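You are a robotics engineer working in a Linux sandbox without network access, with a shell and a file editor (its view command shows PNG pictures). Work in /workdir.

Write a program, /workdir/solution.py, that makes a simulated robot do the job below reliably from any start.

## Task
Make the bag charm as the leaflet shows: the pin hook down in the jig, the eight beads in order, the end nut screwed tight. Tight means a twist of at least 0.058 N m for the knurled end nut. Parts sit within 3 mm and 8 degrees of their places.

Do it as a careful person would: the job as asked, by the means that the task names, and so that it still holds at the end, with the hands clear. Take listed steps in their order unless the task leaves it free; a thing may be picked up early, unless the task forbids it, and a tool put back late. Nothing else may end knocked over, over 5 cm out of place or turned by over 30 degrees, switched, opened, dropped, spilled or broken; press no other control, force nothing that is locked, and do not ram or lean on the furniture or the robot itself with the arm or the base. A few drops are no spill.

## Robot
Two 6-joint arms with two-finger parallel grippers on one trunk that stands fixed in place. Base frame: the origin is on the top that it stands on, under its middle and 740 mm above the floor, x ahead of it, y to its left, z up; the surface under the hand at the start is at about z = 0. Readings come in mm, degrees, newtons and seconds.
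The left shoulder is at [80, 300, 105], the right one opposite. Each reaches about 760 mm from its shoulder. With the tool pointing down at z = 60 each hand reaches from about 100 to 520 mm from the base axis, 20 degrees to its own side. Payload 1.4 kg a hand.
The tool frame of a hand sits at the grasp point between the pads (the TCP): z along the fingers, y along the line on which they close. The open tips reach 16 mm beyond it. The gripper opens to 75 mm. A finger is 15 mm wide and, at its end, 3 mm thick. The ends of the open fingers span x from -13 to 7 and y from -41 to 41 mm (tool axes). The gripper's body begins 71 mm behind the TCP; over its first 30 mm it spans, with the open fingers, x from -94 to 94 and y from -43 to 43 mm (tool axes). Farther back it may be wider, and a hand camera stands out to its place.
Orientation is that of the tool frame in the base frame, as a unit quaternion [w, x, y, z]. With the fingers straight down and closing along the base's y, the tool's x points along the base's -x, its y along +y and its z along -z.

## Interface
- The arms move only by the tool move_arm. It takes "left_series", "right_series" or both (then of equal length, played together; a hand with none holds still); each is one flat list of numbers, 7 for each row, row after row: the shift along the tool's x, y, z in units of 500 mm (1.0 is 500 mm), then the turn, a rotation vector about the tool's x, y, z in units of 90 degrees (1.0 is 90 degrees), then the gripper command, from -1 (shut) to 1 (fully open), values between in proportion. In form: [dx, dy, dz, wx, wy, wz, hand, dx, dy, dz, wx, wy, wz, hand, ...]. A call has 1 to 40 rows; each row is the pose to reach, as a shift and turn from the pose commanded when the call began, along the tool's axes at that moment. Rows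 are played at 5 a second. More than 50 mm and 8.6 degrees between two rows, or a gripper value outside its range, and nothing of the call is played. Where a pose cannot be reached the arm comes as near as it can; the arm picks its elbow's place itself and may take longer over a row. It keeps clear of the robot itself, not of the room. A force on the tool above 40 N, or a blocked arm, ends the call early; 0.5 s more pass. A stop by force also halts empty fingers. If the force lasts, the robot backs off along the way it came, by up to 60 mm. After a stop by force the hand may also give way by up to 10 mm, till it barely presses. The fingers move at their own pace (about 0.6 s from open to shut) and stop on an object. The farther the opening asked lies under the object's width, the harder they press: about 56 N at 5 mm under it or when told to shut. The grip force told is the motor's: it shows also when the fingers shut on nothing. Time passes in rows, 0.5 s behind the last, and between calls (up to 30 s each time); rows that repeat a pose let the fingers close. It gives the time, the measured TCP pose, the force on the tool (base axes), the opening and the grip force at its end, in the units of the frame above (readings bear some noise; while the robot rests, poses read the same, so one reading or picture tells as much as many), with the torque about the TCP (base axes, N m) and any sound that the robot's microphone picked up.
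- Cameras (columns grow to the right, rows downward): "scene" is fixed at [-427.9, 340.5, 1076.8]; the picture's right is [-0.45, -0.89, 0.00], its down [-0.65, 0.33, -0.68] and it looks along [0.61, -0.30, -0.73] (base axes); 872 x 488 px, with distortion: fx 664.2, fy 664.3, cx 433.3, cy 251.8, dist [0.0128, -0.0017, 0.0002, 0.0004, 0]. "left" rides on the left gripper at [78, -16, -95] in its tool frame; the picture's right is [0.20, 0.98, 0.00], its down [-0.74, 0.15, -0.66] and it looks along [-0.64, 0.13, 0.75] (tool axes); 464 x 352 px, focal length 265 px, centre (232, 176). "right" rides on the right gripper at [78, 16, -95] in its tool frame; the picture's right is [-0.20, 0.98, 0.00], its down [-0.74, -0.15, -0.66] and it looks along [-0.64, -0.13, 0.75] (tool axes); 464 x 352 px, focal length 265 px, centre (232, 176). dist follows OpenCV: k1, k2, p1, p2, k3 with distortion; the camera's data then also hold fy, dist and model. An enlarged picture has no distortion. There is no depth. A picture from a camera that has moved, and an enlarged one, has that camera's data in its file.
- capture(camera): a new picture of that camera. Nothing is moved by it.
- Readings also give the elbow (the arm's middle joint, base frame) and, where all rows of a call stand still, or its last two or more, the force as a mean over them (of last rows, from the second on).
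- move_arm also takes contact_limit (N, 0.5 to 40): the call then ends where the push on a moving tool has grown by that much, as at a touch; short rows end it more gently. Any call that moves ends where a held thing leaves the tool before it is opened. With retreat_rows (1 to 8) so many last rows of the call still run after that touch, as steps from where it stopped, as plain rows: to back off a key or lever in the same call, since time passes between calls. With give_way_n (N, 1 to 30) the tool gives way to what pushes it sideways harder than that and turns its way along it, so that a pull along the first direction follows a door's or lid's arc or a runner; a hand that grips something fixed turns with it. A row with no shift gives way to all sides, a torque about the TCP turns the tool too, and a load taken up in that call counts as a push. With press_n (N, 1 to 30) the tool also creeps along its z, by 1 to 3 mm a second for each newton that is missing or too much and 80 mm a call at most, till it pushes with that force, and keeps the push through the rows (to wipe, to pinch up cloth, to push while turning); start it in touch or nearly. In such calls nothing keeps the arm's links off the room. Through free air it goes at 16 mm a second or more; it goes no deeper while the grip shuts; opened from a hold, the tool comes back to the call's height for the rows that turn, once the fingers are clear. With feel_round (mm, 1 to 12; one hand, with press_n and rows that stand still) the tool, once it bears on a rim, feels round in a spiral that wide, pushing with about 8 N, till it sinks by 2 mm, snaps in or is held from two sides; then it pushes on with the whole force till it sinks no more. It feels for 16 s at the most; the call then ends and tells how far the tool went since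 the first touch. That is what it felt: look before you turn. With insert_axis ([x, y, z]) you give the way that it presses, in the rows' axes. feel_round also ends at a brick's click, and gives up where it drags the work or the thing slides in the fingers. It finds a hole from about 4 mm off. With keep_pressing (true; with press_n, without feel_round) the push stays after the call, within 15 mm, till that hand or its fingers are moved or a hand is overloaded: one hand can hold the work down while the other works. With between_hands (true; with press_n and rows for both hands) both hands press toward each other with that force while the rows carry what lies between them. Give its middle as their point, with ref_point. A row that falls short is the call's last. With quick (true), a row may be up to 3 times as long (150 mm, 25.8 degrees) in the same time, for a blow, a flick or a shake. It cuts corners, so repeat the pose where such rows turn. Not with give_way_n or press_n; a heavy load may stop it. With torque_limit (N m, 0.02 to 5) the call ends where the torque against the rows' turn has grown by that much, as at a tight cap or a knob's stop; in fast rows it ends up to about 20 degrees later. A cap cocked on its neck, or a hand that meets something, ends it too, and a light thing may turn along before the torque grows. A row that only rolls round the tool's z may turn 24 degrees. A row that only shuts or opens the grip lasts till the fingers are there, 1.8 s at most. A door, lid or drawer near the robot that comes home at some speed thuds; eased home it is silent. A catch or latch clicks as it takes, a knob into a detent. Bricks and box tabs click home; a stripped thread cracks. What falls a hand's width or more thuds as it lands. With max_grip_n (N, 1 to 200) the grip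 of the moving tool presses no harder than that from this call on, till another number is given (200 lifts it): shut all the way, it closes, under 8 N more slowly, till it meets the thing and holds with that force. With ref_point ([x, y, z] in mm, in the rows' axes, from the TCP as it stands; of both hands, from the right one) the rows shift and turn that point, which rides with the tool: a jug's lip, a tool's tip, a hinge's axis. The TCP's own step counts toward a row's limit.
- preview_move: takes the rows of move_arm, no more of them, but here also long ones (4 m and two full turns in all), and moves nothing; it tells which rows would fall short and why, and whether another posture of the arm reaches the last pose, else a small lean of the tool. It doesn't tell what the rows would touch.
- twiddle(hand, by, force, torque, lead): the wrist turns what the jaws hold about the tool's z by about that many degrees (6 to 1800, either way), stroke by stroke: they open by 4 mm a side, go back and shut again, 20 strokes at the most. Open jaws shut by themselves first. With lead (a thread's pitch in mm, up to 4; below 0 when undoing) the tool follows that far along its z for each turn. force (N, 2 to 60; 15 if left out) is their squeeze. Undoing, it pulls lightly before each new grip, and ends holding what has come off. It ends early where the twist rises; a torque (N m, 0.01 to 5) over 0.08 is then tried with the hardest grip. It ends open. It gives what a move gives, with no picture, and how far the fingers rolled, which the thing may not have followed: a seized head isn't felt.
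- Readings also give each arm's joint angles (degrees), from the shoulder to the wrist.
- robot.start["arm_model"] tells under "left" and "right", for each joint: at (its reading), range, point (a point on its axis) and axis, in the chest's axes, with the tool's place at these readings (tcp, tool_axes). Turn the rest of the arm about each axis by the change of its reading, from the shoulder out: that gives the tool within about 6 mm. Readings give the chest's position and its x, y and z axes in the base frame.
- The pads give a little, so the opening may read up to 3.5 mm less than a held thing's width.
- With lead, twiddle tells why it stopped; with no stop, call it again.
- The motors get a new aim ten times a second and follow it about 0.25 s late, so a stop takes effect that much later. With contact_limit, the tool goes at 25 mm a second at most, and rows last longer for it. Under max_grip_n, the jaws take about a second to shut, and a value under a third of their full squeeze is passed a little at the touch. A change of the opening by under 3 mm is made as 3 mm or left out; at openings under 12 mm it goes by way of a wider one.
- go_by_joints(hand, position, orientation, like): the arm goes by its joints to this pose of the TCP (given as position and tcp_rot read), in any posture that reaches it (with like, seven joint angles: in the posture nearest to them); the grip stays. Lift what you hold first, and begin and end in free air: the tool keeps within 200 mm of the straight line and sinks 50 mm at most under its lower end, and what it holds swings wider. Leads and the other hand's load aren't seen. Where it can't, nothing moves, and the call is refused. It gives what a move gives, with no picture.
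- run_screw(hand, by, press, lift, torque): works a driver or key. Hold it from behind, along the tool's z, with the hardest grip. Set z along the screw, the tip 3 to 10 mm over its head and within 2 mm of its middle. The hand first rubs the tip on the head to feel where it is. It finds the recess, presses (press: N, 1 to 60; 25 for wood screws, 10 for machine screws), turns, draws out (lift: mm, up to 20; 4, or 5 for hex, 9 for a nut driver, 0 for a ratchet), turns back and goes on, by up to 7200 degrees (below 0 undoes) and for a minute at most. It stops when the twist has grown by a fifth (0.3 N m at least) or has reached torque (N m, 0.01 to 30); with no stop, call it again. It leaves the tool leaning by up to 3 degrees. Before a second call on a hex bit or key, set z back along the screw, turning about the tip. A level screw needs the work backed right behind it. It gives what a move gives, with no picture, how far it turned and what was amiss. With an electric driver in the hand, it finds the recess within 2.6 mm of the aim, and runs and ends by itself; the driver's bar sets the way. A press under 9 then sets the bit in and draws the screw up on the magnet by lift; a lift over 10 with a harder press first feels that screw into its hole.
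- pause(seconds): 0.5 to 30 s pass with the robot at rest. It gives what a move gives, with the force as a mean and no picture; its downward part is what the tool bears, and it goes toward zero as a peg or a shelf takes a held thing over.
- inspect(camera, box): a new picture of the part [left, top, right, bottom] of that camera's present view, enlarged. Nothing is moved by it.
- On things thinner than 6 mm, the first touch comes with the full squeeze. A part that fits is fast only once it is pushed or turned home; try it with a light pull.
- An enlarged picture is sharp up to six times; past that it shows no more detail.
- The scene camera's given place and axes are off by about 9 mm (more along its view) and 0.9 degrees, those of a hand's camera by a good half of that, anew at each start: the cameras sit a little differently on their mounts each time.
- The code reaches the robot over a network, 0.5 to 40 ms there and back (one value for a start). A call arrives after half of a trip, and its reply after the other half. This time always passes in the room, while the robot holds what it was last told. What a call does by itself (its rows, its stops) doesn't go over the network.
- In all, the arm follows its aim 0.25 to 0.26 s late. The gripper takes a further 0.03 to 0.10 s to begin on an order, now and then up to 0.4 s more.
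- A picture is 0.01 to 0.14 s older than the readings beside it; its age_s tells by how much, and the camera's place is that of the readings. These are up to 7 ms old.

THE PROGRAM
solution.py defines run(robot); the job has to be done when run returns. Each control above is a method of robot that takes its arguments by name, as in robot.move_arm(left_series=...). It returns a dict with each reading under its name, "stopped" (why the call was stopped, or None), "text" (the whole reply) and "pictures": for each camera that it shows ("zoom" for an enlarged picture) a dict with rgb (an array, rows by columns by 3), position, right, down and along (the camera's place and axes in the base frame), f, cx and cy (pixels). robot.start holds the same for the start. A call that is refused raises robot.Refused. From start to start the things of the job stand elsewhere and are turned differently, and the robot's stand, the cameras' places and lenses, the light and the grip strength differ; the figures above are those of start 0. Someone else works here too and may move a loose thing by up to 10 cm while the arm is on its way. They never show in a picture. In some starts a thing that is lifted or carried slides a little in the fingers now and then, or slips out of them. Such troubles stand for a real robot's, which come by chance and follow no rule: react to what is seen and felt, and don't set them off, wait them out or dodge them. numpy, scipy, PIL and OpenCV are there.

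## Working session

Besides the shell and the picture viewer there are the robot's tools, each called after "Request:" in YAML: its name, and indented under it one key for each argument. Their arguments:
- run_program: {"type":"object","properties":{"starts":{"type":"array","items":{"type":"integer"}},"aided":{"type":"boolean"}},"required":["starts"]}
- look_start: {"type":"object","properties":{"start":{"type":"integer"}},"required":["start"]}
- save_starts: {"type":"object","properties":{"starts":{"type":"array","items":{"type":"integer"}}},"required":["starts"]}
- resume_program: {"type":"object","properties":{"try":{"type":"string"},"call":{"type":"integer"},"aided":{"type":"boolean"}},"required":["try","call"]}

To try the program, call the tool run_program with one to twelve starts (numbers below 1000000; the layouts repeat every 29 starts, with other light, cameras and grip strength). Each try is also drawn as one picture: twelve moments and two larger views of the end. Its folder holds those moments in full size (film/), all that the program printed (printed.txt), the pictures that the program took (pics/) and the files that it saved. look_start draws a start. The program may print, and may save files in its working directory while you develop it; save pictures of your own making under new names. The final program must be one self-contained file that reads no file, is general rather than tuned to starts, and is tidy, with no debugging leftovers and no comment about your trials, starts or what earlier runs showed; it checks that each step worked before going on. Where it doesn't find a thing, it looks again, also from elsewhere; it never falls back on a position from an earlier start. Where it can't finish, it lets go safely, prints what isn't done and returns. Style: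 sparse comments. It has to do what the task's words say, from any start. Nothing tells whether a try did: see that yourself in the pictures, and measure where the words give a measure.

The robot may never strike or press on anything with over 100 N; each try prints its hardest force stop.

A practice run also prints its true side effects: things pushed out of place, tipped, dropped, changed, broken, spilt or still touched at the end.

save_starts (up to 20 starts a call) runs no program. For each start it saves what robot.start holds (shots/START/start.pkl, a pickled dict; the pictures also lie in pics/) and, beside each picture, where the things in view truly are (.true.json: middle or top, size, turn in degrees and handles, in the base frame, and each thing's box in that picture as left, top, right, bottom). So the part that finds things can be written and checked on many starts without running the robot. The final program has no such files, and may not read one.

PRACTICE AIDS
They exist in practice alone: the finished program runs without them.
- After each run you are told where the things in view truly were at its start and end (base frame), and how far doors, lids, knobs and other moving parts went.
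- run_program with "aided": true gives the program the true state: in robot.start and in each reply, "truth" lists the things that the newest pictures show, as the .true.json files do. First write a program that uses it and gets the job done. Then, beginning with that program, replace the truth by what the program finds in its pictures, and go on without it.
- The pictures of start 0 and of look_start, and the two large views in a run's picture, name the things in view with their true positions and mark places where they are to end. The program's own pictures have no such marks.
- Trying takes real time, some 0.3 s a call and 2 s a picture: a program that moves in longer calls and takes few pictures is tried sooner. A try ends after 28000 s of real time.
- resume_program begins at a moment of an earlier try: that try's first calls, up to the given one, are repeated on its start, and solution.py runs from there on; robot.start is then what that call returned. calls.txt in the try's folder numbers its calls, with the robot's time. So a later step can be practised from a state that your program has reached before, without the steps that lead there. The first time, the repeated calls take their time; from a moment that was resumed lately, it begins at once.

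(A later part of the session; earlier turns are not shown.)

View /workdir/tmp/o.png

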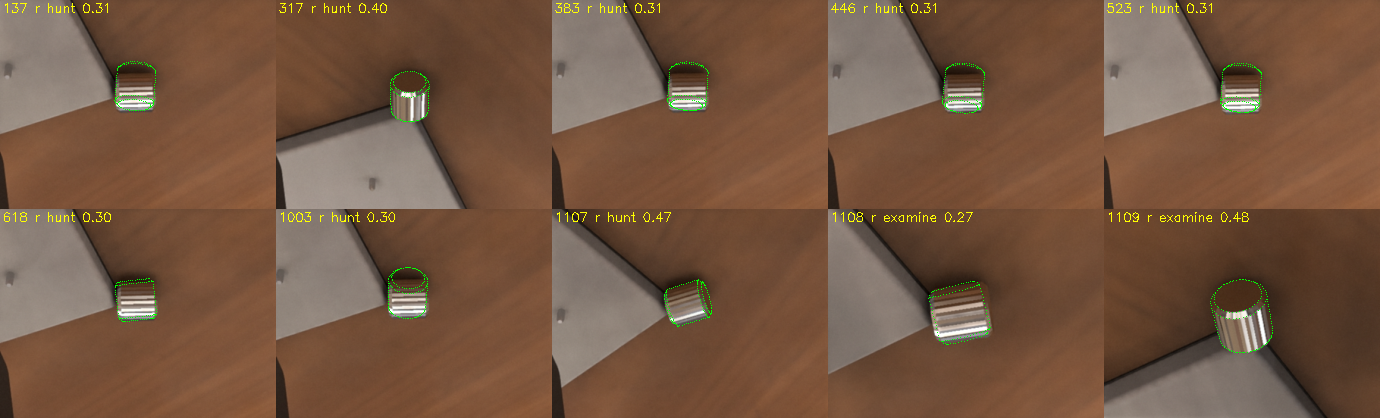

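```bash
cd /workdir; export OMP_NUM_THREADS=1 OPENBLAS_NUM_THREADS=1; python tmp/show.py w276 025_15 1124 1126 1129 1130 1132; sed -n '1,128p' src/shapes.py | grep -n "class \|def " 
```

```text
8:def ring(radius, z, count=72):
13:def rectangle(half_x, half_y, z, x=0.0):
17:def trace(corners, gap, closed=True):
28:def outline(points, eye):
35:class Solid:
38:    def __init__(self, points, lines, gap):
42:    def edges(self, eye):
50:class Wire:
53:    def __init__(self, corners, radii, gap):
59:    def edges(self, eye):
64:class Group:
65:    def __init__(self, *shapes):
68:    def edges(self, eye):
72:class Raised:
73:    def __init__(self, shape, by):
76:    def edges(self, eye):
81:class Stack:
84:    def __init__(self, levels, blank=None):
87:    def edges(self, eye):
100:def turned_part(profile, holes=(-1, 1)):
110:def ball(radius, flat, half_height):
115:def barrel(radius, flat, half_height):
119:def cube(half, chamfer):
125:def block(half_x, half_y, height, gap, marks=()):
```

View /workdir/tmp/o.png

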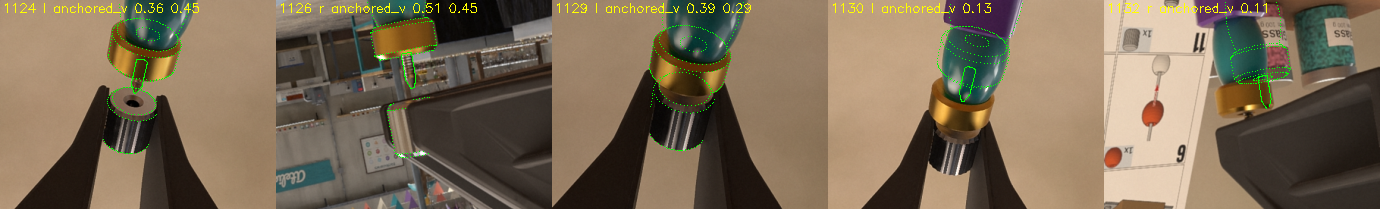

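```bash
cd /workdir; grep "MISHAP" runs/025_start{3,5,15,19}/out.txt | grep -v screw | cut -c6-130 | head -24; awk '/c401 STEP/{f=1} /c551 STEP/{f=0} f' runs/025_start3/out.txt | grep -v "park(\| go \|spot_held.*fit" | sed 's/ z\[[^]]*\]//g; s/,arr)//g' | cut -c1-165 | head -44
```

```text
025_start3/out.txt: 441 c313 MISHAP thread the white part is not where it was
025_start3/out.txt: 476 c337 MISHAP thread no place to look from
025_start3/out.txt: 605 c436 MISHAP thread the orange part sits badly in the fingers
025_start3/out.txt: 656 c468 MISHAP thread no place to look from
025_start3/out.txt: 744 c538 MISHAP thread the orange part stays 6.6 mm off its line
025_start5/out.txt: 622 c458 MISHAP thread the arm fell short of a pose
025_start5/out.txt: 634 c466 MISHAP thread the arm fell short of a pose
025_start5/out.txt: 652 c475 MISHAP thread the arm fell short of a pose
025_start5/out.txt: 699 c479 MISHAP traced the arm fell short of a pose
025_start5/out.txt: 753 c514 MISHAP thread the arm fell short of a pose
025_start5/out.txt: 790 c532 MISHAP thread the arm fell short of a pose
025_start5/out.txt: 821 c550 MISHAP thread the arm fell short of a pose
025_start5/out.txt: 850 c564 MISHAP thread the arm fell short of a pose
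025_start5/out.txt: 884 c582 MISHAP thread the arm fell short of a pose
025_start15/out.txt: 846 c616 MISHAP start_nut the arm fell short of a pose
025_start15/out.txt: 975 c691 MISHAP start_nut the arm fell short of a pose
025_start15/out.txt:1397 c993 MISHAP start_nut a nut part was not found
025_start15/out.txt:1827 c1306 MISHAP start_nut a nut part was not found
025_start15/out.txt:2348 c1659 MISHAP start_nut the held nut part was not seen from two sides
025_start15/out.txt:2484 c1678 MISHAP traced the pin does not show in the jig
025_start15/out.txt:2497 c1691 MISHAP traced the pin does not show in the jig
025_start15/out.txt:2510 c1704 MISHAP traced the pin does not show in the jig
025_start15/out.txt:2523 c1717 MISHAP traced the pin does not show in the jig
025_start19/out.txt: 499 c363 MISHAP thread the orange part is not where it was
 557 c401 STEP thread orange
 559 c403  examine(orange@[167.7 -10.9  11.2]) -> True
 562 c403  plan(orange@[167.  -10.7  11.6]) -> grasp(left hp[-0.5  0.  11. ] axis[-0.64  0.   -0.77] open41)
 572 c406   refit(orange@[167.  -10.7  11.6] (v228)) -> None
 574 c410   refit(orange@[168.   -9.4  11.6] (v228,v229)) -> None
 576 c412       shut left 25 -> 25.0
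 578 c413  take(grasp(left hp[-0.5  0.  11. ] axis[-0.64  0.   -0.77] open41)) -> None
 582 c414  carry(grasp(left hp[-0.3 -0.2 10.8] axis[-0.64  0.   -0.77] open41)) -> (arr,[284.46 150.89  96.  ])
 590 c419   measure(grasp(left hp[-0.3 -0.2 10.8] axis[-0.64  0.   -0.77] open41) [284.45 150.89 184.  ] 30 (,([284.45 150.89 180.  ])) -> ([283.04 150.82 208.21]
 592 c422   measure(grasp(left hp[-2.1 -1.2  6.4] axis[-0.65 -0.01 -0.76] open41) [284.45 150.89 184.  ] 30 (,([284.45 150.89 180.  ])) -> ([277.12 154.09 202.78]
 597 c427   measure(grasp(left hp[ 4.2 -0.7  2.1] axis[-0.66  0.02 -0.75] open41) [284.45 150.89 184.  ] 30 (,([284.45 150.89 180.  ])) -> ([285.77 151.86 200.15]
 600 c429   carry(grasp(left hp[6.6 0.2 5.1] axis[-0.9   0.04 -0.44] open41)) -> (arr,[284.46 150.89  96.  ])
 603 c433   measure(grasp(left hp[6.6 0.2 5.1] axis[-0.9   0.04 -0.44] open41) [284.45 150.89 184.  ] 30 (,([284.45 150.89 180.  ])) -> ([290.13 151.55 208.45]
 605 c436   measure(grasp(left hp[-0.3  1.7  7.9] axis[-0.91  0.   -0.42] open41) [284.45 150.89 184.  ] 30 (,([284.45 150.89 180.  ])) -> ([287.98 148.68 206.26]
 605 c436   carry(grasp(left hp[-4.4  0.6  9.9] axis[-1.    0.02  0.02] open41)) TROUBLE the orange part sits badly in the fingers
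 605 c436  align(grasp(left hp[-0.3 -0.2 10.8] axis[-0.64  0.   -0.77] open41) [284.45 150.89 203.5 ] arr [284.45 150.89 184.  ] 30 (,([284.45 150.89 180.  ])) TROUB
 605 c436 MISHAP thread the orange part sits badly in the fingers
 606 c436 STEP traced
 607 c437    handy_way(left [161.43  82.49   0.  ] orange@[167.7 -11.6  10.7]) -> ([ 0.42 -0.91 -0.  ],1.00)
 607 c437    handy_way(right [158.35  67.05   0.  ] orange@[167.7 -11.6  10.7]) -> ([ 0.26  0.97 -0.  ],1.00)
 617 c439     carry(grasp(left hp[-4.4  0.6  9.9] axis[-1.    0.02  0.02] open41)) -> (arr,[161.43  82.49  13.89])
 621 c443    put_down(grasp(left hp[-4.4  0.6  9.9] axis[-1.    0.02  0.02] open41)) -> None
 621 c443   let_go() -> None
 627 c448    stance(1.80) -> ([284.59 151.1   34.86]
 627 c448   straighten() -> False
 627 c448  recover() -> None
 628 c449 TRUTH charm [280 150  93] y90 t0
 628 c449 checkpoint traced4
 628 c449 STEP thread orange
 630 c451  examine(orange@[161.4  82.5  13.9]) -> True
 631 c451  plan(orange@[158.3  75.1  12.4]) -> grasp(right hp[-1.5  0.   9. ] axis[-1.  0. -0.] open41)
 639 c454   refit(orange@[158.3  75.1  12.4] (v243)) -> None
 641 c458   refit(orange@[158.7  75.8  12.4] (v243,v244)) -> None
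 644 c462       shut right 25 -> 23.3
 646 c463  take(grasp(right hp[-1.5  0.   9. ] axis[-1.  0. -0.] open41)) -> None
 653 c464  carry(grasp(right hp[-0.6 -0.4 10. ] axis[-1. -0. -0.] open41)) -> (arr,[284.46 150.89 114.  ])
 656 c468   measure(grasp(right hp[-0.6 -0.4 10. ] axis[-1. -0. -0.] open41) [284.45 150.89 184.  ] 30 (,([284.45 150.89 180.  ])) TROUBLE no place to look from
 656 c468  align(grasp(right hp[-0.6 -0.4 10. ] axis[-1. -0. -0.] open41) [284.45 150.89 203.5 ] arr [284.45 150.89 184.  ] 30 (,([284.45 150.89 180.  ])) TROUBLE no
 656 c468 MISHAP thread no place to look from
 656 c468 STEP traced
 658 c469    handy_way(left [161.43  82.49   0.  ] orange@[157.4  75.7  14. ]) -> ([ 0.42 -0.91 -0.  ],1.00)
 658 c469    handy_way(right [158.35  67.05   0.  ] orange@[157.4  75.7  14. ]) -> ([ 0.26  0.97 -0.  ],1.00)
 664 c470     carry(grasp(right hp[-0.6 -0.4 10. ] axis[-1. -0. -0.] open41)) -> (arr,[158.35  67.05  13.9 ])
 669 c474    put_down(grasp(right hp[-0.6 -0.4 10. ] axis[-1. -0. -0.] open41)) -> None
```

```bash
cd /workdir; wc -l src/*.py
```

```text
   161 src/arm.py
   125 src/calib.py
   103 src/dev.py
    37 src/devlib.py
    48 src/exp1.py
    29 src/exp10.py
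    39 src/exp11.py
    32 src/exp12.py
    26 src/exp13.py
    23 src/exp2.py
    37 src/exp3.py
    24 src/exp4.py
    26 src/exp5.py
    24 src/exp6.py
    16 src/exp7.py
    25 src/exp8.py
    38 src/exp9.py
   270 src/find.py
    33 src/full.py
   627 src/job.py
   155 src/kin.py
    91 src/kin0.py
   210 src/plan.py
   283 src/scene.py
   303 src/shapes.py
   126 src/survey.py
   272 src/vision.py
    82 src/world.py
  3265 total
```

```bash
cd /workdir; cat src/job.py
```

```text
# ---------------------------------------------------------------- handling

GRIP, HARDEST_GRIP = 25, 200
SLOT = Raised(JIG, -JIG_TOP)


def refit(bench, part, views):
    """Corrects a resting part's pose by the close-ups taken on the way to it."""
    kind, view = part.kind, views[-1]
    fit = search(view, kind.shape, [part.pose], 8 / len(views), [4, 4, 4, 0.03, 0.03, 0.03])
    if fit is None or fit.score < 0.2:
        raise Trouble(f"the {kind.name} part is not where it was")
    if unit(view.eye - fit.p)[2] < 0.3 and kind is not PIN:
        part.p = Fit(views[-1:], kind.shape, (fit.p, part.R), [8, 8, 8, 0.01, 0.01, 0.02]).p
    elif len(views) == 1 and kind is not PIN:
        part.p, part.R = settle(bench, view, kind, fit.pose)
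    else:
        fit = Fit(views, kind.shape, fit.pose, [2, 2, 0.4, 0.01, 0.01, 0.02], prior=part.pose)
        part.p, part.R = fit.p, fit.R if kind is PIN else part.R


def take(bench, grasp):
    arm, part = grasp.arm, grasp.part
    p, R = grasp.tool(*part.pose)
    bench.travel(arm, arm.reach(p - LIFT * R[:, 2], R)[0], grip=grasp.opening)
    views = []
    for back in (15, 0):
        views.append(bench.close_up(arm, *((part.at(15), 50) if part.kind is PIN else (part.p, 24))))
        refit(bench, part, views)
        p, R = grasp.tool(*part.pose)
        arm.go(p - back * R[:, 2], R)
    grasp.note(*part.pose)
    bench.remove(part)
    bench.grasp = grasp
    arm.set_grip(0, max_grip_n=GRIP)
    arm.shift(lift_from(arm, p))
    check_held(grasp)


def check_held(grasp):
    if not max(grasp.width - 4.5, 0.8) < grasp.arm.opening < grasp.width + 2.5:
        raise Trouble(f"the {grasp.part.kind.name} part is not in the fingers")


def release(bench, grasp, pose):
    arm, part = grasp.arm, grasp.part
    arm.set_grip(grasp.width + 10)
    arm.load, (part.p, part.R) = arm.load[:0], pose
    bench.remove(part)
    bench.add(part)
    arm.shift(-RETREAT * arm.pose[1][:, 2])


def carry(bench, grasp, goal):
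    """Takes the held part to the first place of its goal; gives the axes and the last place."""
    found = goal(grasp)
    if found is None:
        raise Trouble(f"the {grasp.part.kind.name} part sits badly in the fingers")
    _, R, first, last = found
    way = first - grasp.held()[0]
    if norm(way[:2]) < 20 and way[2] > 0:
        grasp.arm.shift(way[2] * UP)
    bench.travel(grasp.arm, grasp.arm.reach(*grasp.tool(first, R))[0], 15.0)
    check_held(grasp)
    return R, last


def put_down(bench, grasp, goal):
    R, place = carry(bench, grasp, goal)
    grasp.bring(place, R, tries=2)
    release(bench, grasp, (place, R))
    bench.grasp = None


def watches(bench, arm, target):
    eye, axes = arm.camera_pose(arm.joints)
    return (norm(target - eye) < 400 and angle_between(target - eye, axes[:, 2]) < 30 * DEG
            and bench.sight(eye, target, [bench.other(arm)], bench.charm(), 12.0) > 0.05)


def anchored_view(bench, camera, middle, radius, shape, pose):
    """A close-up, slid so that a thing at rest shows where it is known to be; None if that is not seen."""
    view = bench.close_up(camera, middle, radius)
    spread = [8, 8, 3, 0.003, 0.003, 0.003] if shape is SLOT else [8, 8, 0.1, 0.003, 0.003, 0.02]
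    fit = search(view, shape, [pose], 10, spread, axes_along(unit(pose[0] - view.eye)), grain=0.3)
    if fit is None or fit.score < 0.25:
        return None
    view.slide(pose[0] - fit.p)
    return view


def spot_held(view, grasp, shape, pose, swung=True):
    """Fits the held part near a pose; it may have slid and swung between the pads."""
    p, R = grasp.arm.pose
    pads = p + 12 * R[:, 2]
    for reach, swings in ((7, [0]), (12, np.arange(-32, 33, 8) if swung else [0])):
        turns = [turn(swing * DEG * R[:, 1]) for swing in swings]
        poses = [(pads + swing @ (pose[0] - pads), swing @ pose[1]) for swing in turns]
        fit = search(view, shape, poses, reach, [5, 5, 5] + [0.08 if swung else 0.03] * 3, grain=0.3, count=4)
        if fit and fit.score > 0.45:
            break
    return fit if fit and fit.score > 0.27 else None


def asideness(way, rays):
    return np.max([np.abs(np.sin(bearing(way) - bearing(ray))) for ray in rays] or [0], 0)


def measure(bench, grasp, middle, radius, anchor):
    """Sees the held part beside an anchor at rest from two sides, and notes its pose."""
    arm, observer, kind = grasp.arm, bench.other(grasp.arm), grasp.part.kind
    shape, pose, closing = SHANK if kind is PIN else kind.shape, grasp.held(), arm.pose[1][:, 1]
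    views, fits, rays, tried = [], [], [], []

    def merit(way):
        behind_finger = np.maximum(np.abs(way @ closing) - 0.7, 0) * (kind is not PIN)
        repeated = sum(np.maximum(way @ other - 0.85, 0) for other in tried)
        return 3 * np.minimum(asideness(way, rays), 0.85) - 2 * np.abs(way[:, 2] - 0.3) - 8 * (behind_finger + repeated)

    check_held(grasp)
    for attempt in range(6):
        camera = observer if attempt else arm
        if attempt > 1:
            bench.look(middle, merit, (240, 300), bench.charm(), 12.0)
        elif attempt and not watches(bench, observer, middle):
            continue
        tried.append(unit(camera.camera_pose(camera.joints)[0] - middle))
        view = anchored_view(bench, camera, middle, radius, *anchor)
        fit = view and spot_held(view, grasp, shape, pose, kind is PIN or not views)
        if not fit or (kind is not PIN and fit.shown < 0.4 and attempt < 4):
            continue
        views.append(view)
        fits.append(fit)
        rays.append(unit(view.eye - fit.p))
        pose = (fit if kind is PIN else max(fits, key=lambda fit: fit.evidence)).pose
        if asideness(rays[-1], rays) > 0.5:
            p = meeting_point([view.eye for view in views], rays)
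            pose = Fit(views, shape, (p, pose[1]), [2, 2, 2, 0.03, 0.03, 0.03], reach=0.9).pose
            pose = (pose[0], rolled(views, pose).R) if kind is PIN else pose
            grasp.note(*pose)
            return pose
    raise Trouble(f"the held {kind.name} part was not seen from two sides")


def beside_pin(bench, grasp):
    """Whether a camera shows the pin running past the held bead and not into it."""
    kind, (p, R) = grasp.part.kind, grasp.held()
    below = rod(-kind.height / 2 - 22, -kind.height / 2 - 2, 0.5)
    for arm in bench.arms.values():
        if arm is grasp.arm or watches(bench, arm, p):
            view = bench.close_up(arm, p - 10 * UP, 36)
            bead = spot_held(view, grasp, kind.shape, (p, R))
            wire = bead and search(view, below, [(bead.p, bench.pin.R)], 16, [5, 5, 5, 0.03, 0.03, 0.03], grain=0.3)
            if wire and wire.score > 0.5 and abs((wire.p - bead.p) @ unit(np.cross(UP, view.eye - p))) > 6:
                return True
    return False


def squared(kind, held, R):
    """The axes that a held part is to take: R, or for a round one the nearest with that axis."""
    if kind.square or kind is PIN:
        return R
    return turn(np.cross(held[:, 2], R[:, 2])) @ held


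def align(bench, grasp, goal, place, R, *what):
    """Brings the held part to a pose beside an anchor, by sight; gives its axes."""
    kind, off = grasp.part.kind, np.inf
    for attempt in range(7):
        R = squared(kind, grasp.held()[1], R)
        if norm(rotvec(R @ grasp.held()[1].T)) > 12 * DEG:
            R = carry(bench, grasp, goal)[0]
        grasp.bring(place, R)
        p, axes = measure(bench, grasp, *what)
        off = norm(across(p - place, R[:, 2])) + 0.25 * norm(rotvec(axes @ squared(kind, axes, R).T)) / DEG
        if off < 1.0 + 0.2 * attempt and abs((p - place) @ R[:, 2]) < 2:
            return squared(kind, axes, R)
    raise Trouble(f"the {kind.name} part stays {off:.1f} mm off its line")


def lower(grasp, places, R, step=3.0):
    """Takes the held part down through the places; tells whether nothing was in its way."""
    for place in places:
        grasp.bring(place, R, step=step, tries=1)
        if (grasp.held()[0] - place)[2] > 3.5:
            return False
    return True


def sweep(grasp, centre, yaw, rate=8.0, **options):
    """Turns the hand about the vertical through centre, by rate degrees a row."""
    start = bearing((grasp.arm.aimed_pose[1] @ grasp.R)[:, 0])
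    angle = wrap(yaw - start)
    yaws = start + np.linspace(0, angle, int(abs(angle) / (rate * DEG)) + 2)
    return grasp.arm.play(grasp.arm.reach(*grasp.tool(centre, spin(2, yaws)))[0], **options)


# --------------------------------------------------------------- the charm

def charm_anchor(bench, height, depth, nut=None):
    """The charm's shape from depth under a height upward, and its pose about that height.

    A nut at the given place only hides what lies behind it.
    """
    pin, low = bench.pin, height - depth
    parts = [(part.kind, (part.p - pin.p)[2]) for part in bench.charm()[1:] if nut is None or part.kind is not NUT]
    levels = [(DISC, 0.0)] * bool(low < COLLAR) + [(kind.shape, z) for kind, z in parts if z + kind.height / 2 > low]
    cover = [] if nut is None else [(NUT.shape, (nut - pin.p)[2])]
    shapes = [Stack(levels + cover, len(levels))] if levels else []
    if nut is None and bench.charm()[-1].kind is not NUT:
        low = max(low, bench.stack_top())
        shapes += [Raised(POINT, PIN_TIP)] + [rod(low, PIN_TIP - 10, 0.5)] * bool(low < PIN_TIP - 12)
    return Raised(Group(*shapes), -height), (pin.at(height), pin.R)


def confirm(bench, part, least=0.25):
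    """Whether a part shows in its place on the charm."""
    kind, tried = part.kind, []
    middle, shape = (part.p + 15 * UP, SHANK) if kind is PIN else (part.p, kind.shape)
    below = [other for other in bench.charm()[1:] if other is not part]
    anchor = (below[-1].kind.shape, below[-1].pose) if below else (SLOT, (bench.jig[0] + JIG_TOP * UP, bench.jig[1]))
    for arm in [*bench.arms.values(), None, None]:
        if arm is None:
            arm = bench.look(middle, lambda way: slanting(tried)(way) - 2 * way[:, 2], (240, 300), bench.charm(), 15.0)
        elif not watches(bench, arm, middle):
            continue
        tried.append(unit(arm.camera_pose(arm.joints)[0] - middle))
        view = anchored_view(bench, arm, middle, 36, *anchor)
        poses = upright_poses(kind, part.p) if kind.square else [part.pose]
        fit = view and search(view, shape, poses, 3, [1, 1, 0.1, 0.02, 0.02, 0.04], axes_along(tried[-1]), grain=0.3)
        if fit and fit.score > least and norm(fit.p - part.p) < (3.5 if kind is NUT else 2):
            return fit
    return None


def gauged_view(bench, arm, middle, radius):
    """A close-up whose camera is placed and turned by one of the jig; None if the jig does not show."""
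    p, R = seat_of(bench, PIN)
    gauge = anchored_view(bench, arm, p - 12 * UP, 60, SLOT, (p, R))
    if gauge is None:
        return None
    jig = Fit([gauge], SLOT, (p, R), [3, 3, 3, 0.03, 0.03, 0.03])
    view, swing = bench.close_up(arm, middle, radius), R @ jig.R.T
    view.slide(p + swing @ (gauge.eye - jig.p) - view.eye)
    view.axes = swing @ view.axes
    return view


def charm_views(bench, middle, radius):
    """Yields gauged close-ups of the charm from across the slot, each from another side."""
    slot, tried = bench.jig[1][:, 0], []

    def merit(way):
        return 3 * np.minimum(asideness(way, [slot]), 0.85) + slanting(tried)(way) - way[:, 2]

    for _ in range(4):
        arm = bench.look(bench.pin.at(55), merit, (300, 370), bench.charm(), 15.0)
        tried.append(unit(arm.camera_pose(arm.joints)[0] - bench.pin.p))
        view = gauged_view(bench, arm, middle, radius)
        if view:
            yield view


def stance(bench, allowed=1.8):
    """The pose of the pin, which can lean along the slot; None if it does not show.

    A tip that is farther off than allowed is looked at twice.
    """
    pin, shape, views = bench.pin, charm_anchor(bench, 0.0, 0.0)[0], []
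    leans = turn(np.arange(-24, 25, 1.5)[:, None] * DEG * bench.jig[1][:, 1])
    poses = [(pin.p + 19 * (lean[:, 2] - UP), lean @ pin.R) for lean in leans]
    for view in charm_views(bench, pin.at(70), 88):
        fit = search(view, shape, poses, 2, [1, 0.3, 0.4, 0.0003, 0.1, 0.02], bench.jig[1], grain=0.7, others=views)
        if fit and fit.score > 0.25:
            if views or norm((fit.p + PIN_TIP * fit.R[:, 2] - pin.p)[:2]) < allowed:
                return fit.pose
            views.append(view)
    return None


def nudge(bench, grasp, anchor, pose, wanted):
    """Takes hold of a part of the charm that has this pose and sets it to the wanted one."""
    arm, (p, R) = grasp.arm, grasp.tool(*pose)
    bench.travel(arm, arm.reach(p - 30 * R[:, 2], R)[0], 12.0, grip=grasp.opening)
    arm.go(p, R, step=6.0)
    view = anchored_view(bench, arm, pose[0], 30, *anchor)
    error = arm.camera_pose(arm.joints)[0] - view.eye if view else 0
    grasp.bring(pose[0] + error, pose[1])
    arm.set_grip(0, max_grip_n=GRIP)
    grasp.bring(wanted[0] + error, wanted[1], step=3.0, tries=2)
    arm.set_grip(grasp.opening)
    arm.shift(-RETREAT * arm.pose[1][:, 2])


def square_up(bench, cube):
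    """Turns the cube on top of the charm square to the jig, less what tightening will turn it."""
    wanted = bench.jig[1] @ spin(2, 1.5 * DEG)
    for attempt in range(4):
        fits = (search(view, cube.kind.shape, upright_poses(cube.kind, cube.p), 4, [2, 2, 0.4, 0.01, 0.01, 0.2], grain=0.3)
                for view in charm_views(bench, cube.p, 25))
        fit = next((fit for fit in fits if fit and fit.score > 0.25), None)
        if fit is None:
            raise Trouble("the cube does not show on the charm")
        off = wrap(bearing(fit.R[:, 0]) - bearing(wanted[:, 0]), np.pi / 2)
        cube.R = spin(2, off) @ wanted
        grasp = abs(off) > (2.5 + 0.5 * attempt) * DEG and plan(bench, cube, lambda grasp: (slant_merit(grasp),))
        if not grasp:
            return
        nudge(bench, grasp, (cube.kind.shape, cube.pose), cube.pose, (cube.p, wanted))
    raise Trouble("the cube does not stay square")


def straighten(bench):
    """Stands the pin upright if it leans, and squares the cube if that is the last bead on it."""
    pin, top = bench.pin, bench.charm()[-1]
    part = top if top.kind is NUT else pin
    height = (top.p - pin.p)[2] if top.kind is NUT else max(PIN_TIP - 12, bench.stack_top() + 8.5)
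    for allowed in (1.8, 2.0, 2.3, 2.6):
        pose = stance(bench, allowed)
        if pose is None:
            raise Trouble("the pin does not show in the jig")
        p, R = pose
        if norm((p + PIN_TIP * R[:, 2] - pin.p)[:2]) < allowed:
            return top.kind.square and square_up(bench, top)
        grasp, yaws = crown_grasp(bench, part, pin.at(height))
        grasp.opening, crown, upright = 36.0, p + height * R[:, 2], spin(2, yaws[len(yaws) // 2])
        anchor = charm_anchor(bench, height, 35)[0], (crown, R)
        nudge(bench, grasp, anchor, (crown, axes_along(R[:, 2]) @ upright), (pin.at(height), upright))
    raise Trouble("the pin leans in the jig")


def nut_gap(bench, arm, expected):
    """The gap under the nut on the pin, as the arm's camera shows it; None if it does not."""
    top = bench.stack_top()
    place = bench.pin.at(top + expected + NUT.height / 2)
    view = anchored_view(bench, arm, place - 4 * UP, 26, *charm_anchor(bench, top, 20, place))
    fit = view and search(view, NUT.shape, [(place, bench.pin.R)], 7, [3, 3, 0.3, 0.03, 0.03, 0.03],
                          axes_along(unit(place - view.eye)), grain=0.3)
    if not fit or fit.score < 0.3:
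        return None
    seen = meeting_point([view.eye, place], [unit(fit.p - view.eye), UP])
    return expected + (seen - place)[2] if norm((seen - place)[:2]) < 1.2 else None


# ----------------------------------------------------------------- the job

NUT_RESTS = 4.2     # the gap under the nut before its thread takes
TWIST = 0.11        # N m, about twice the least that counts as tight


def locate(bench, kind):
    """A loose part of this kind, just seen from near."""
    near = None
    for _ in range(4):
        loose = [part for part in bench.parts if part.kind is kind and not part.placed]
        part = max(loose, key=lambda part: abs(part.R[2, 2])) if loose and near is None else find_part(bench, kind, near)
        if examine(bench, part):
            return part
        near = part.p
        bench.remove(part)
    raise Trouble(f"a {kind.name} part was not found")


def restage(bench, part):
    """Puts an awkward part down anew, going nearer to the robot's own guard if there is no other way."""
    staging = onto_table(bench, part)
    for daring in (0.0, 8.0, 15.0, 22.0):
        bench.daring = daring
        grasp = plan(bench, part, staging, anyhow=True)
        if grasp:
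            take(bench, grasp)
            return put_down(bench, grasp, staging)
    raise Trouble(f"the {part.kind.name} part cannot be reached")


def fetch(bench, kind, goal):
    """Picks a part up so that it can reach its goal."""
    for _ in range(5):
        bench.daring = 0.0
        if kind is PIN:
            find_pin(bench)
        part = bench.pin if kind is PIN else locate(bench, kind)
        grasp = plan(bench, part, goal)
        if grasp:
            take(bench, grasp)
            return grasp
        restage(bench, part)
    raise Trouble(f"the {kind.name} part could not be set right")


def seat_of(bench, kind):
    """The pose of the next part on the charm."""
    if kind is PIN:
        return bench.jig[0] + JIG_TOP * UP, bench.jig[1]
    return bench.pin.at(bench.stack_top() + kind.height / 2 + (kind is NUT) * NUT_RESTS / 2), bench.pin.R


def leave(bench, grasp, pose):
    """Lets go of a part on the charm and checks that it is there."""
    release(bench, grasp, pose)
    if not confirm(bench, grasp.part):
        raise Trouble(f"the {grasp.part.kind.name} part is not in its place")
    bench.grasp = None


def stand_pin(bench):
    goal = into_jig(bench)
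    grasp = fetch(bench, PIN, goal)
    R, seat = carry(bench, grasp, goal)
    for _ in range(4):
        R = align(bench, grasp, goal, seat + (5 - HOOK_END) * UP, R, seat + 18 * UP, 36, (SLOT, seat_of(bench, PIN)))
        if lower(grasp, seat + np.array([[22], [15], [8], [-0.5]]) * UP, R):
            grasp.part.placed = True
            leave(bench, grasp, (seat, R))
            return straighten(bench)
    raise Trouble("the hook does not go into the slot")


def over_tip(bench, grasp, goal, R):
    """Lines the held part up just over the pin's tip; gives its axes."""
    pin, half = bench.pin, grasp.part.kind.height / 2
    for gap in (12, 5):
        R = align(bench, grasp, goal, pin.at(PIN_TIP + gap + half), R, pin.at(PIN_TIP + 4), 30, charm_anchor(bench, PIN_TIP, 40))
    return R


def lift_off(bench, grasp):
    grasp.arm.shift((bench.pin.at(PIN_TIP + 15 + grasp.part.kind.height / 2) - grasp.held()[0])[2] * UP)


def thread(bench, kind):
    pin, (seat, _) = bench.pin, seat_of(bench, kind)
    goal = onto_pin(bench, kind, (seat - pin.p)[2] + 1)
    grasp = fetch(bench, kind, goal)
    R, last = carry(bench, grasp, goal)
    through = pin.at(PIN_TIP - min(8 + kind.height / 2, PIN_TIP - (seat - pin.p)[2] - 1))
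    for _ in range(4):
        R = over_tip(bench, grasp, goal, R)
        if lower(grasp, [pin.at(PIN_TIP + kind.height / 2 - 6), through], R) and not beside_pin(bench, grasp):
            break
        lift_off(bench, grasp)
    else:
        raise Trouble(f"the {kind.name} bead does not go on the pin")
    grasp.part.placed = True
    bench.make_room(grasp.arm, grasp.arm.reach(*grasp.tool(np.linspace(through, last, 4), R))[0], 8)
    grasp.bring(last, R, step=6.0, tries=1)
    leave(bench, grasp, (seat, R))
    if kind.square:
        straighten(bench)


def start_nut(bench):
    """Sets the nut on the pin and gives it a first turn under a light push."""
    rest = bench.pin.at(bench.stack_top() + NUT_RESTS + NUT.height / 2)
    goal = onto_thread(bench, rest - 2 * UP)
    grasp = fetch(bench, NUT, goal)
    arm, R = grasp.arm, carry(bench, grasp, goal)[0]
    for _ in range(4):
        R = over_tip(bench, grasp, goal, R)
        lower(grasp, [rest + 3 * UP, rest], R, 2.0)
        gap = nut_gap(bench, arm, NUT_RESTS)
        if gap is not None and gap < NUT_RESTS + 2:
            break
        lift_off(bench, grasp)
    else:
        raise Trouble("the nut does not go on the pin")
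    grasp.part.placed = True
    p, axes = arm.aimed_pose
    centre, yaws = p + axes @ grasp.p - (gap - NUT_RESTS + 2) * UP, clear_turns(bench, grasp, rest - 2 * UP)
    if len(yaws):
        bench.make_room(arm, arm.reach(*grasp.tool(centre, spin(2, yaws)))[0], 10)
        sweep(grasp, centre, yaws[-1])
    leave(bench, grasp, seat_of(bench, NUT))


def sound_out(bench, grasp, yaws):
    """Swings the open hand over the nut; gives where the seated nut's middle is for this arm, and the arm's sag."""
    arm, top, errors, sags = grasp.arm, bench.stack_top(), [], []
    above = grasp.part.p + 22 * UP
    anchor = charm_anchor(bench, top, 20, grasp.part.p)
    bench.park(bench.other(arm), arm.reach(*grasp.tool(above, spin(2, yaws)))[0])
    bench.travel(arm, arm.reach(*grasp.tool(above, spin(2, yaws[-1])))[0], 12.0, grip=grasp.opening)
    for yaw in np.linspace(yaws[-1], yaws[0], 4):
        sweep(grasp, above, yaw)
        sags.append(arm.aimed_pose[0] - arm.pose[0])
        view = anchored_view(bench, arm, bench.pin.at(top), 28, *anchor)
        if view:
            seen = Fit([view], *anchor, [8, 8, 8, 0.02, 0.02, 0.02]).p
            errors.append(arm.camera_pose(arm.joints)[0] - view.eye + seen - anchor[1][0])
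    if len(errors) < 3:
        raise Trouble("the top of the charm was not seen")
    return bench.pin.at(top + NUT.height / 2) + np.mean(errors, 0), np.mean(sags, 0)


def grip_nut(grasp, place, yaw, force):
    """Shuts the fingers on the nut alone, going higher where they meet the wider bead under it."""
    for rise in (0, 2, 4):
        grasp.bring(place + rise * UP, spin(2, yaw), step=6.0, tolerance=1.2, tries=2)
        grasp.arm.set_grip(0, max_grip_n=force)
        if NUT.width - 4 < grasp.arm.opening < NUT.width + 0.5:
            return rise
        grasp.arm.set_grip(grasp.opening)
    raise Trouble("the fingers do not shut on the nut")


def screw(bench):
    """Runs the nut down stroke by stroke until its twist has stopped two strokes in a row."""
    nut = bench.charm()[-1]
    grasp, yaws = crown_grasp(bench, nut, nut.p)
    arm, (seated, sag) = grasp.arm, sound_out(bench, grasp, yaws)
    gap, gaps, unseen, stops = NUT_RESTS / 2, [], 0, 0
    for stroke in range(90):
        seen = nut_gap(bench, arm, gap)
        gap, unseen = (gap, unseen + 1) if seen is None else (max(seen, 0.0), 0)
        gaps.append(gap)
        if unseen > 2 or (stroke > 14 and gap > gaps[-15] - 0.3):
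            raise Trouble("the nut does not run down the thread")
        feel = gap < 1.9 or unseen
        seated = seated + grip_nut(grasp, seated + gap * UP, yaws[0], HARDEST_GRIP if feel else GRIP) * UP / 2
        centre = seated + sag + gap * UP
        push = min(2 + 0.2 * stroke, 4) * (gap > NUT_RESTS - 1) * UP
        if stops:
            stopped = sweep(grasp, centre, yaws[8], 3.0, torque_limit=TWIST)
        else:
            stopped = sweep(grasp, centre - push, yaws[-1], **({"torque_limit": TWIST} if feel else {}))
        arm.set_grip(grasp.opening)
        stops = stops + 1 if "torque" in (stopped or "") and gap < 1.5 else 0
        if stops == 2:
            bench.tight, nut.p = True, bench.pin.at(bench.stack_top() + NUT.height / 2)
            return arm.shift(RETREAT * UP)
        sweep(grasp, centre, yaws[0])
    raise Trouble("the nut does not get tight")


def let_go(bench):
    """Empties the hands and backs them off; a part that is not on the charm is put on the table."""
    grasp = bench.grasp
    if grasp and len(grasp.arm.load):
        arm, part = grasp.arm, grasp.part
        if part.placed or arm.opening < 0.8:
            return release(bench, grasp, grasp.held())
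        grasp.width = arm.opening
        arm.shift(RETREAT * UP)
        return put_down(bench, grasp, onto_table(bench, part))
    for arm in bench.arms.values():
        if arm.grip < 20:
            arm.set_grip(30)
        if bench.clearance(arm, arm.joints) < 12:
            arm.shift(-25 * arm.pose[1][:, 2])


def recover(bench):
    """After a mishap: frees the hands, stands the pin upright and finds the part that was handled last."""
    let_go(bench)
    part = bench.grasp and bench.grasp.part
    there = None
    if part:
        bench.remove(part)
        if norm((part.p - bench.jig[0])[:2]) < 70:
            there = Pin(seat_of(bench, PIN)) if part.kind is PIN else Part(part.kind, seat_of(bench, part.kind))
            there.placed = True
            bench.add(there)
    try:
        for arm in bench.arms.values():
            bench.park(arm)
        if bench.charm() and (there is not bench.pin or stance(bench)):
            straighten(bench)
        if there and confirm(bench, there, 0.36):
            part = there = None
    finally:
        bench.remove(there)
    if part and part.kind is PIN:
        find_pin(bench, part.at(60) * [1, 1, 0])
    elif part:
        find_part(bench, part.kind, part.p * [1, 1, 0] + 10 * UP)
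    bench.grasp = None


def take_stock(bench):
    survey(bench)
    for kind in [KINDS[name] for name in ORDER] + [NUT]:
        if sum(part.kind is kind for part in bench.parts) < kind.count:
            hunt(bench, kind, bench.views, None, 3)


def steps_left(bench):
    """What is still to do, as names and actions."""
    steps = [("the pin", stand_pin)]
    steps += [(f"the {name} bead", lambda bench, name=name: thread(bench, KINDS[name])) for name in ORDER]
    steps += [("setting the nut on", start_nut)]
    first = [("finding the things", take_stock)] * (bench.clutter is None)
    return first + steps[len(bench.charm()):] + [("screwing the nut tight", screw)] * (not bench.tight)


def work(bench):
    """Does the steps in order and tries again after mishaps; gives the last mishap if it gives up."""
    mishaps, upset = [], False
    while True:
        steps = steps_left(bench)
        try:
            if upset:
                recover(bench)
                upset = False
            elif steps:
                steps[0][1](bench)
            else:
                return straighten(bench)
        except Exception as mishap:
            upset = True
            mishaps.append(len(steps))
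            if mishaps.count(len(steps)) > 8 or len(mishaps) > 36:
                return mishap


def finish(bench):
    mishap = work(bench)
    for action in [let_go] * 2 * bool(mishap) + [lambda bench, arm=arm: bench.park(arm) for arm in bench.arms.values()]:
        try:
            action(bench)
        except Trouble as trouble:
            print("A hand could not be drawn back:", trouble)
    if mishap:
        print(f"Not done: {', '.join(name for name, _ in steps_left(bench)) or 'standing the pin upright'} ({mishap}).")
    else:
        print("The charm is made.")
```

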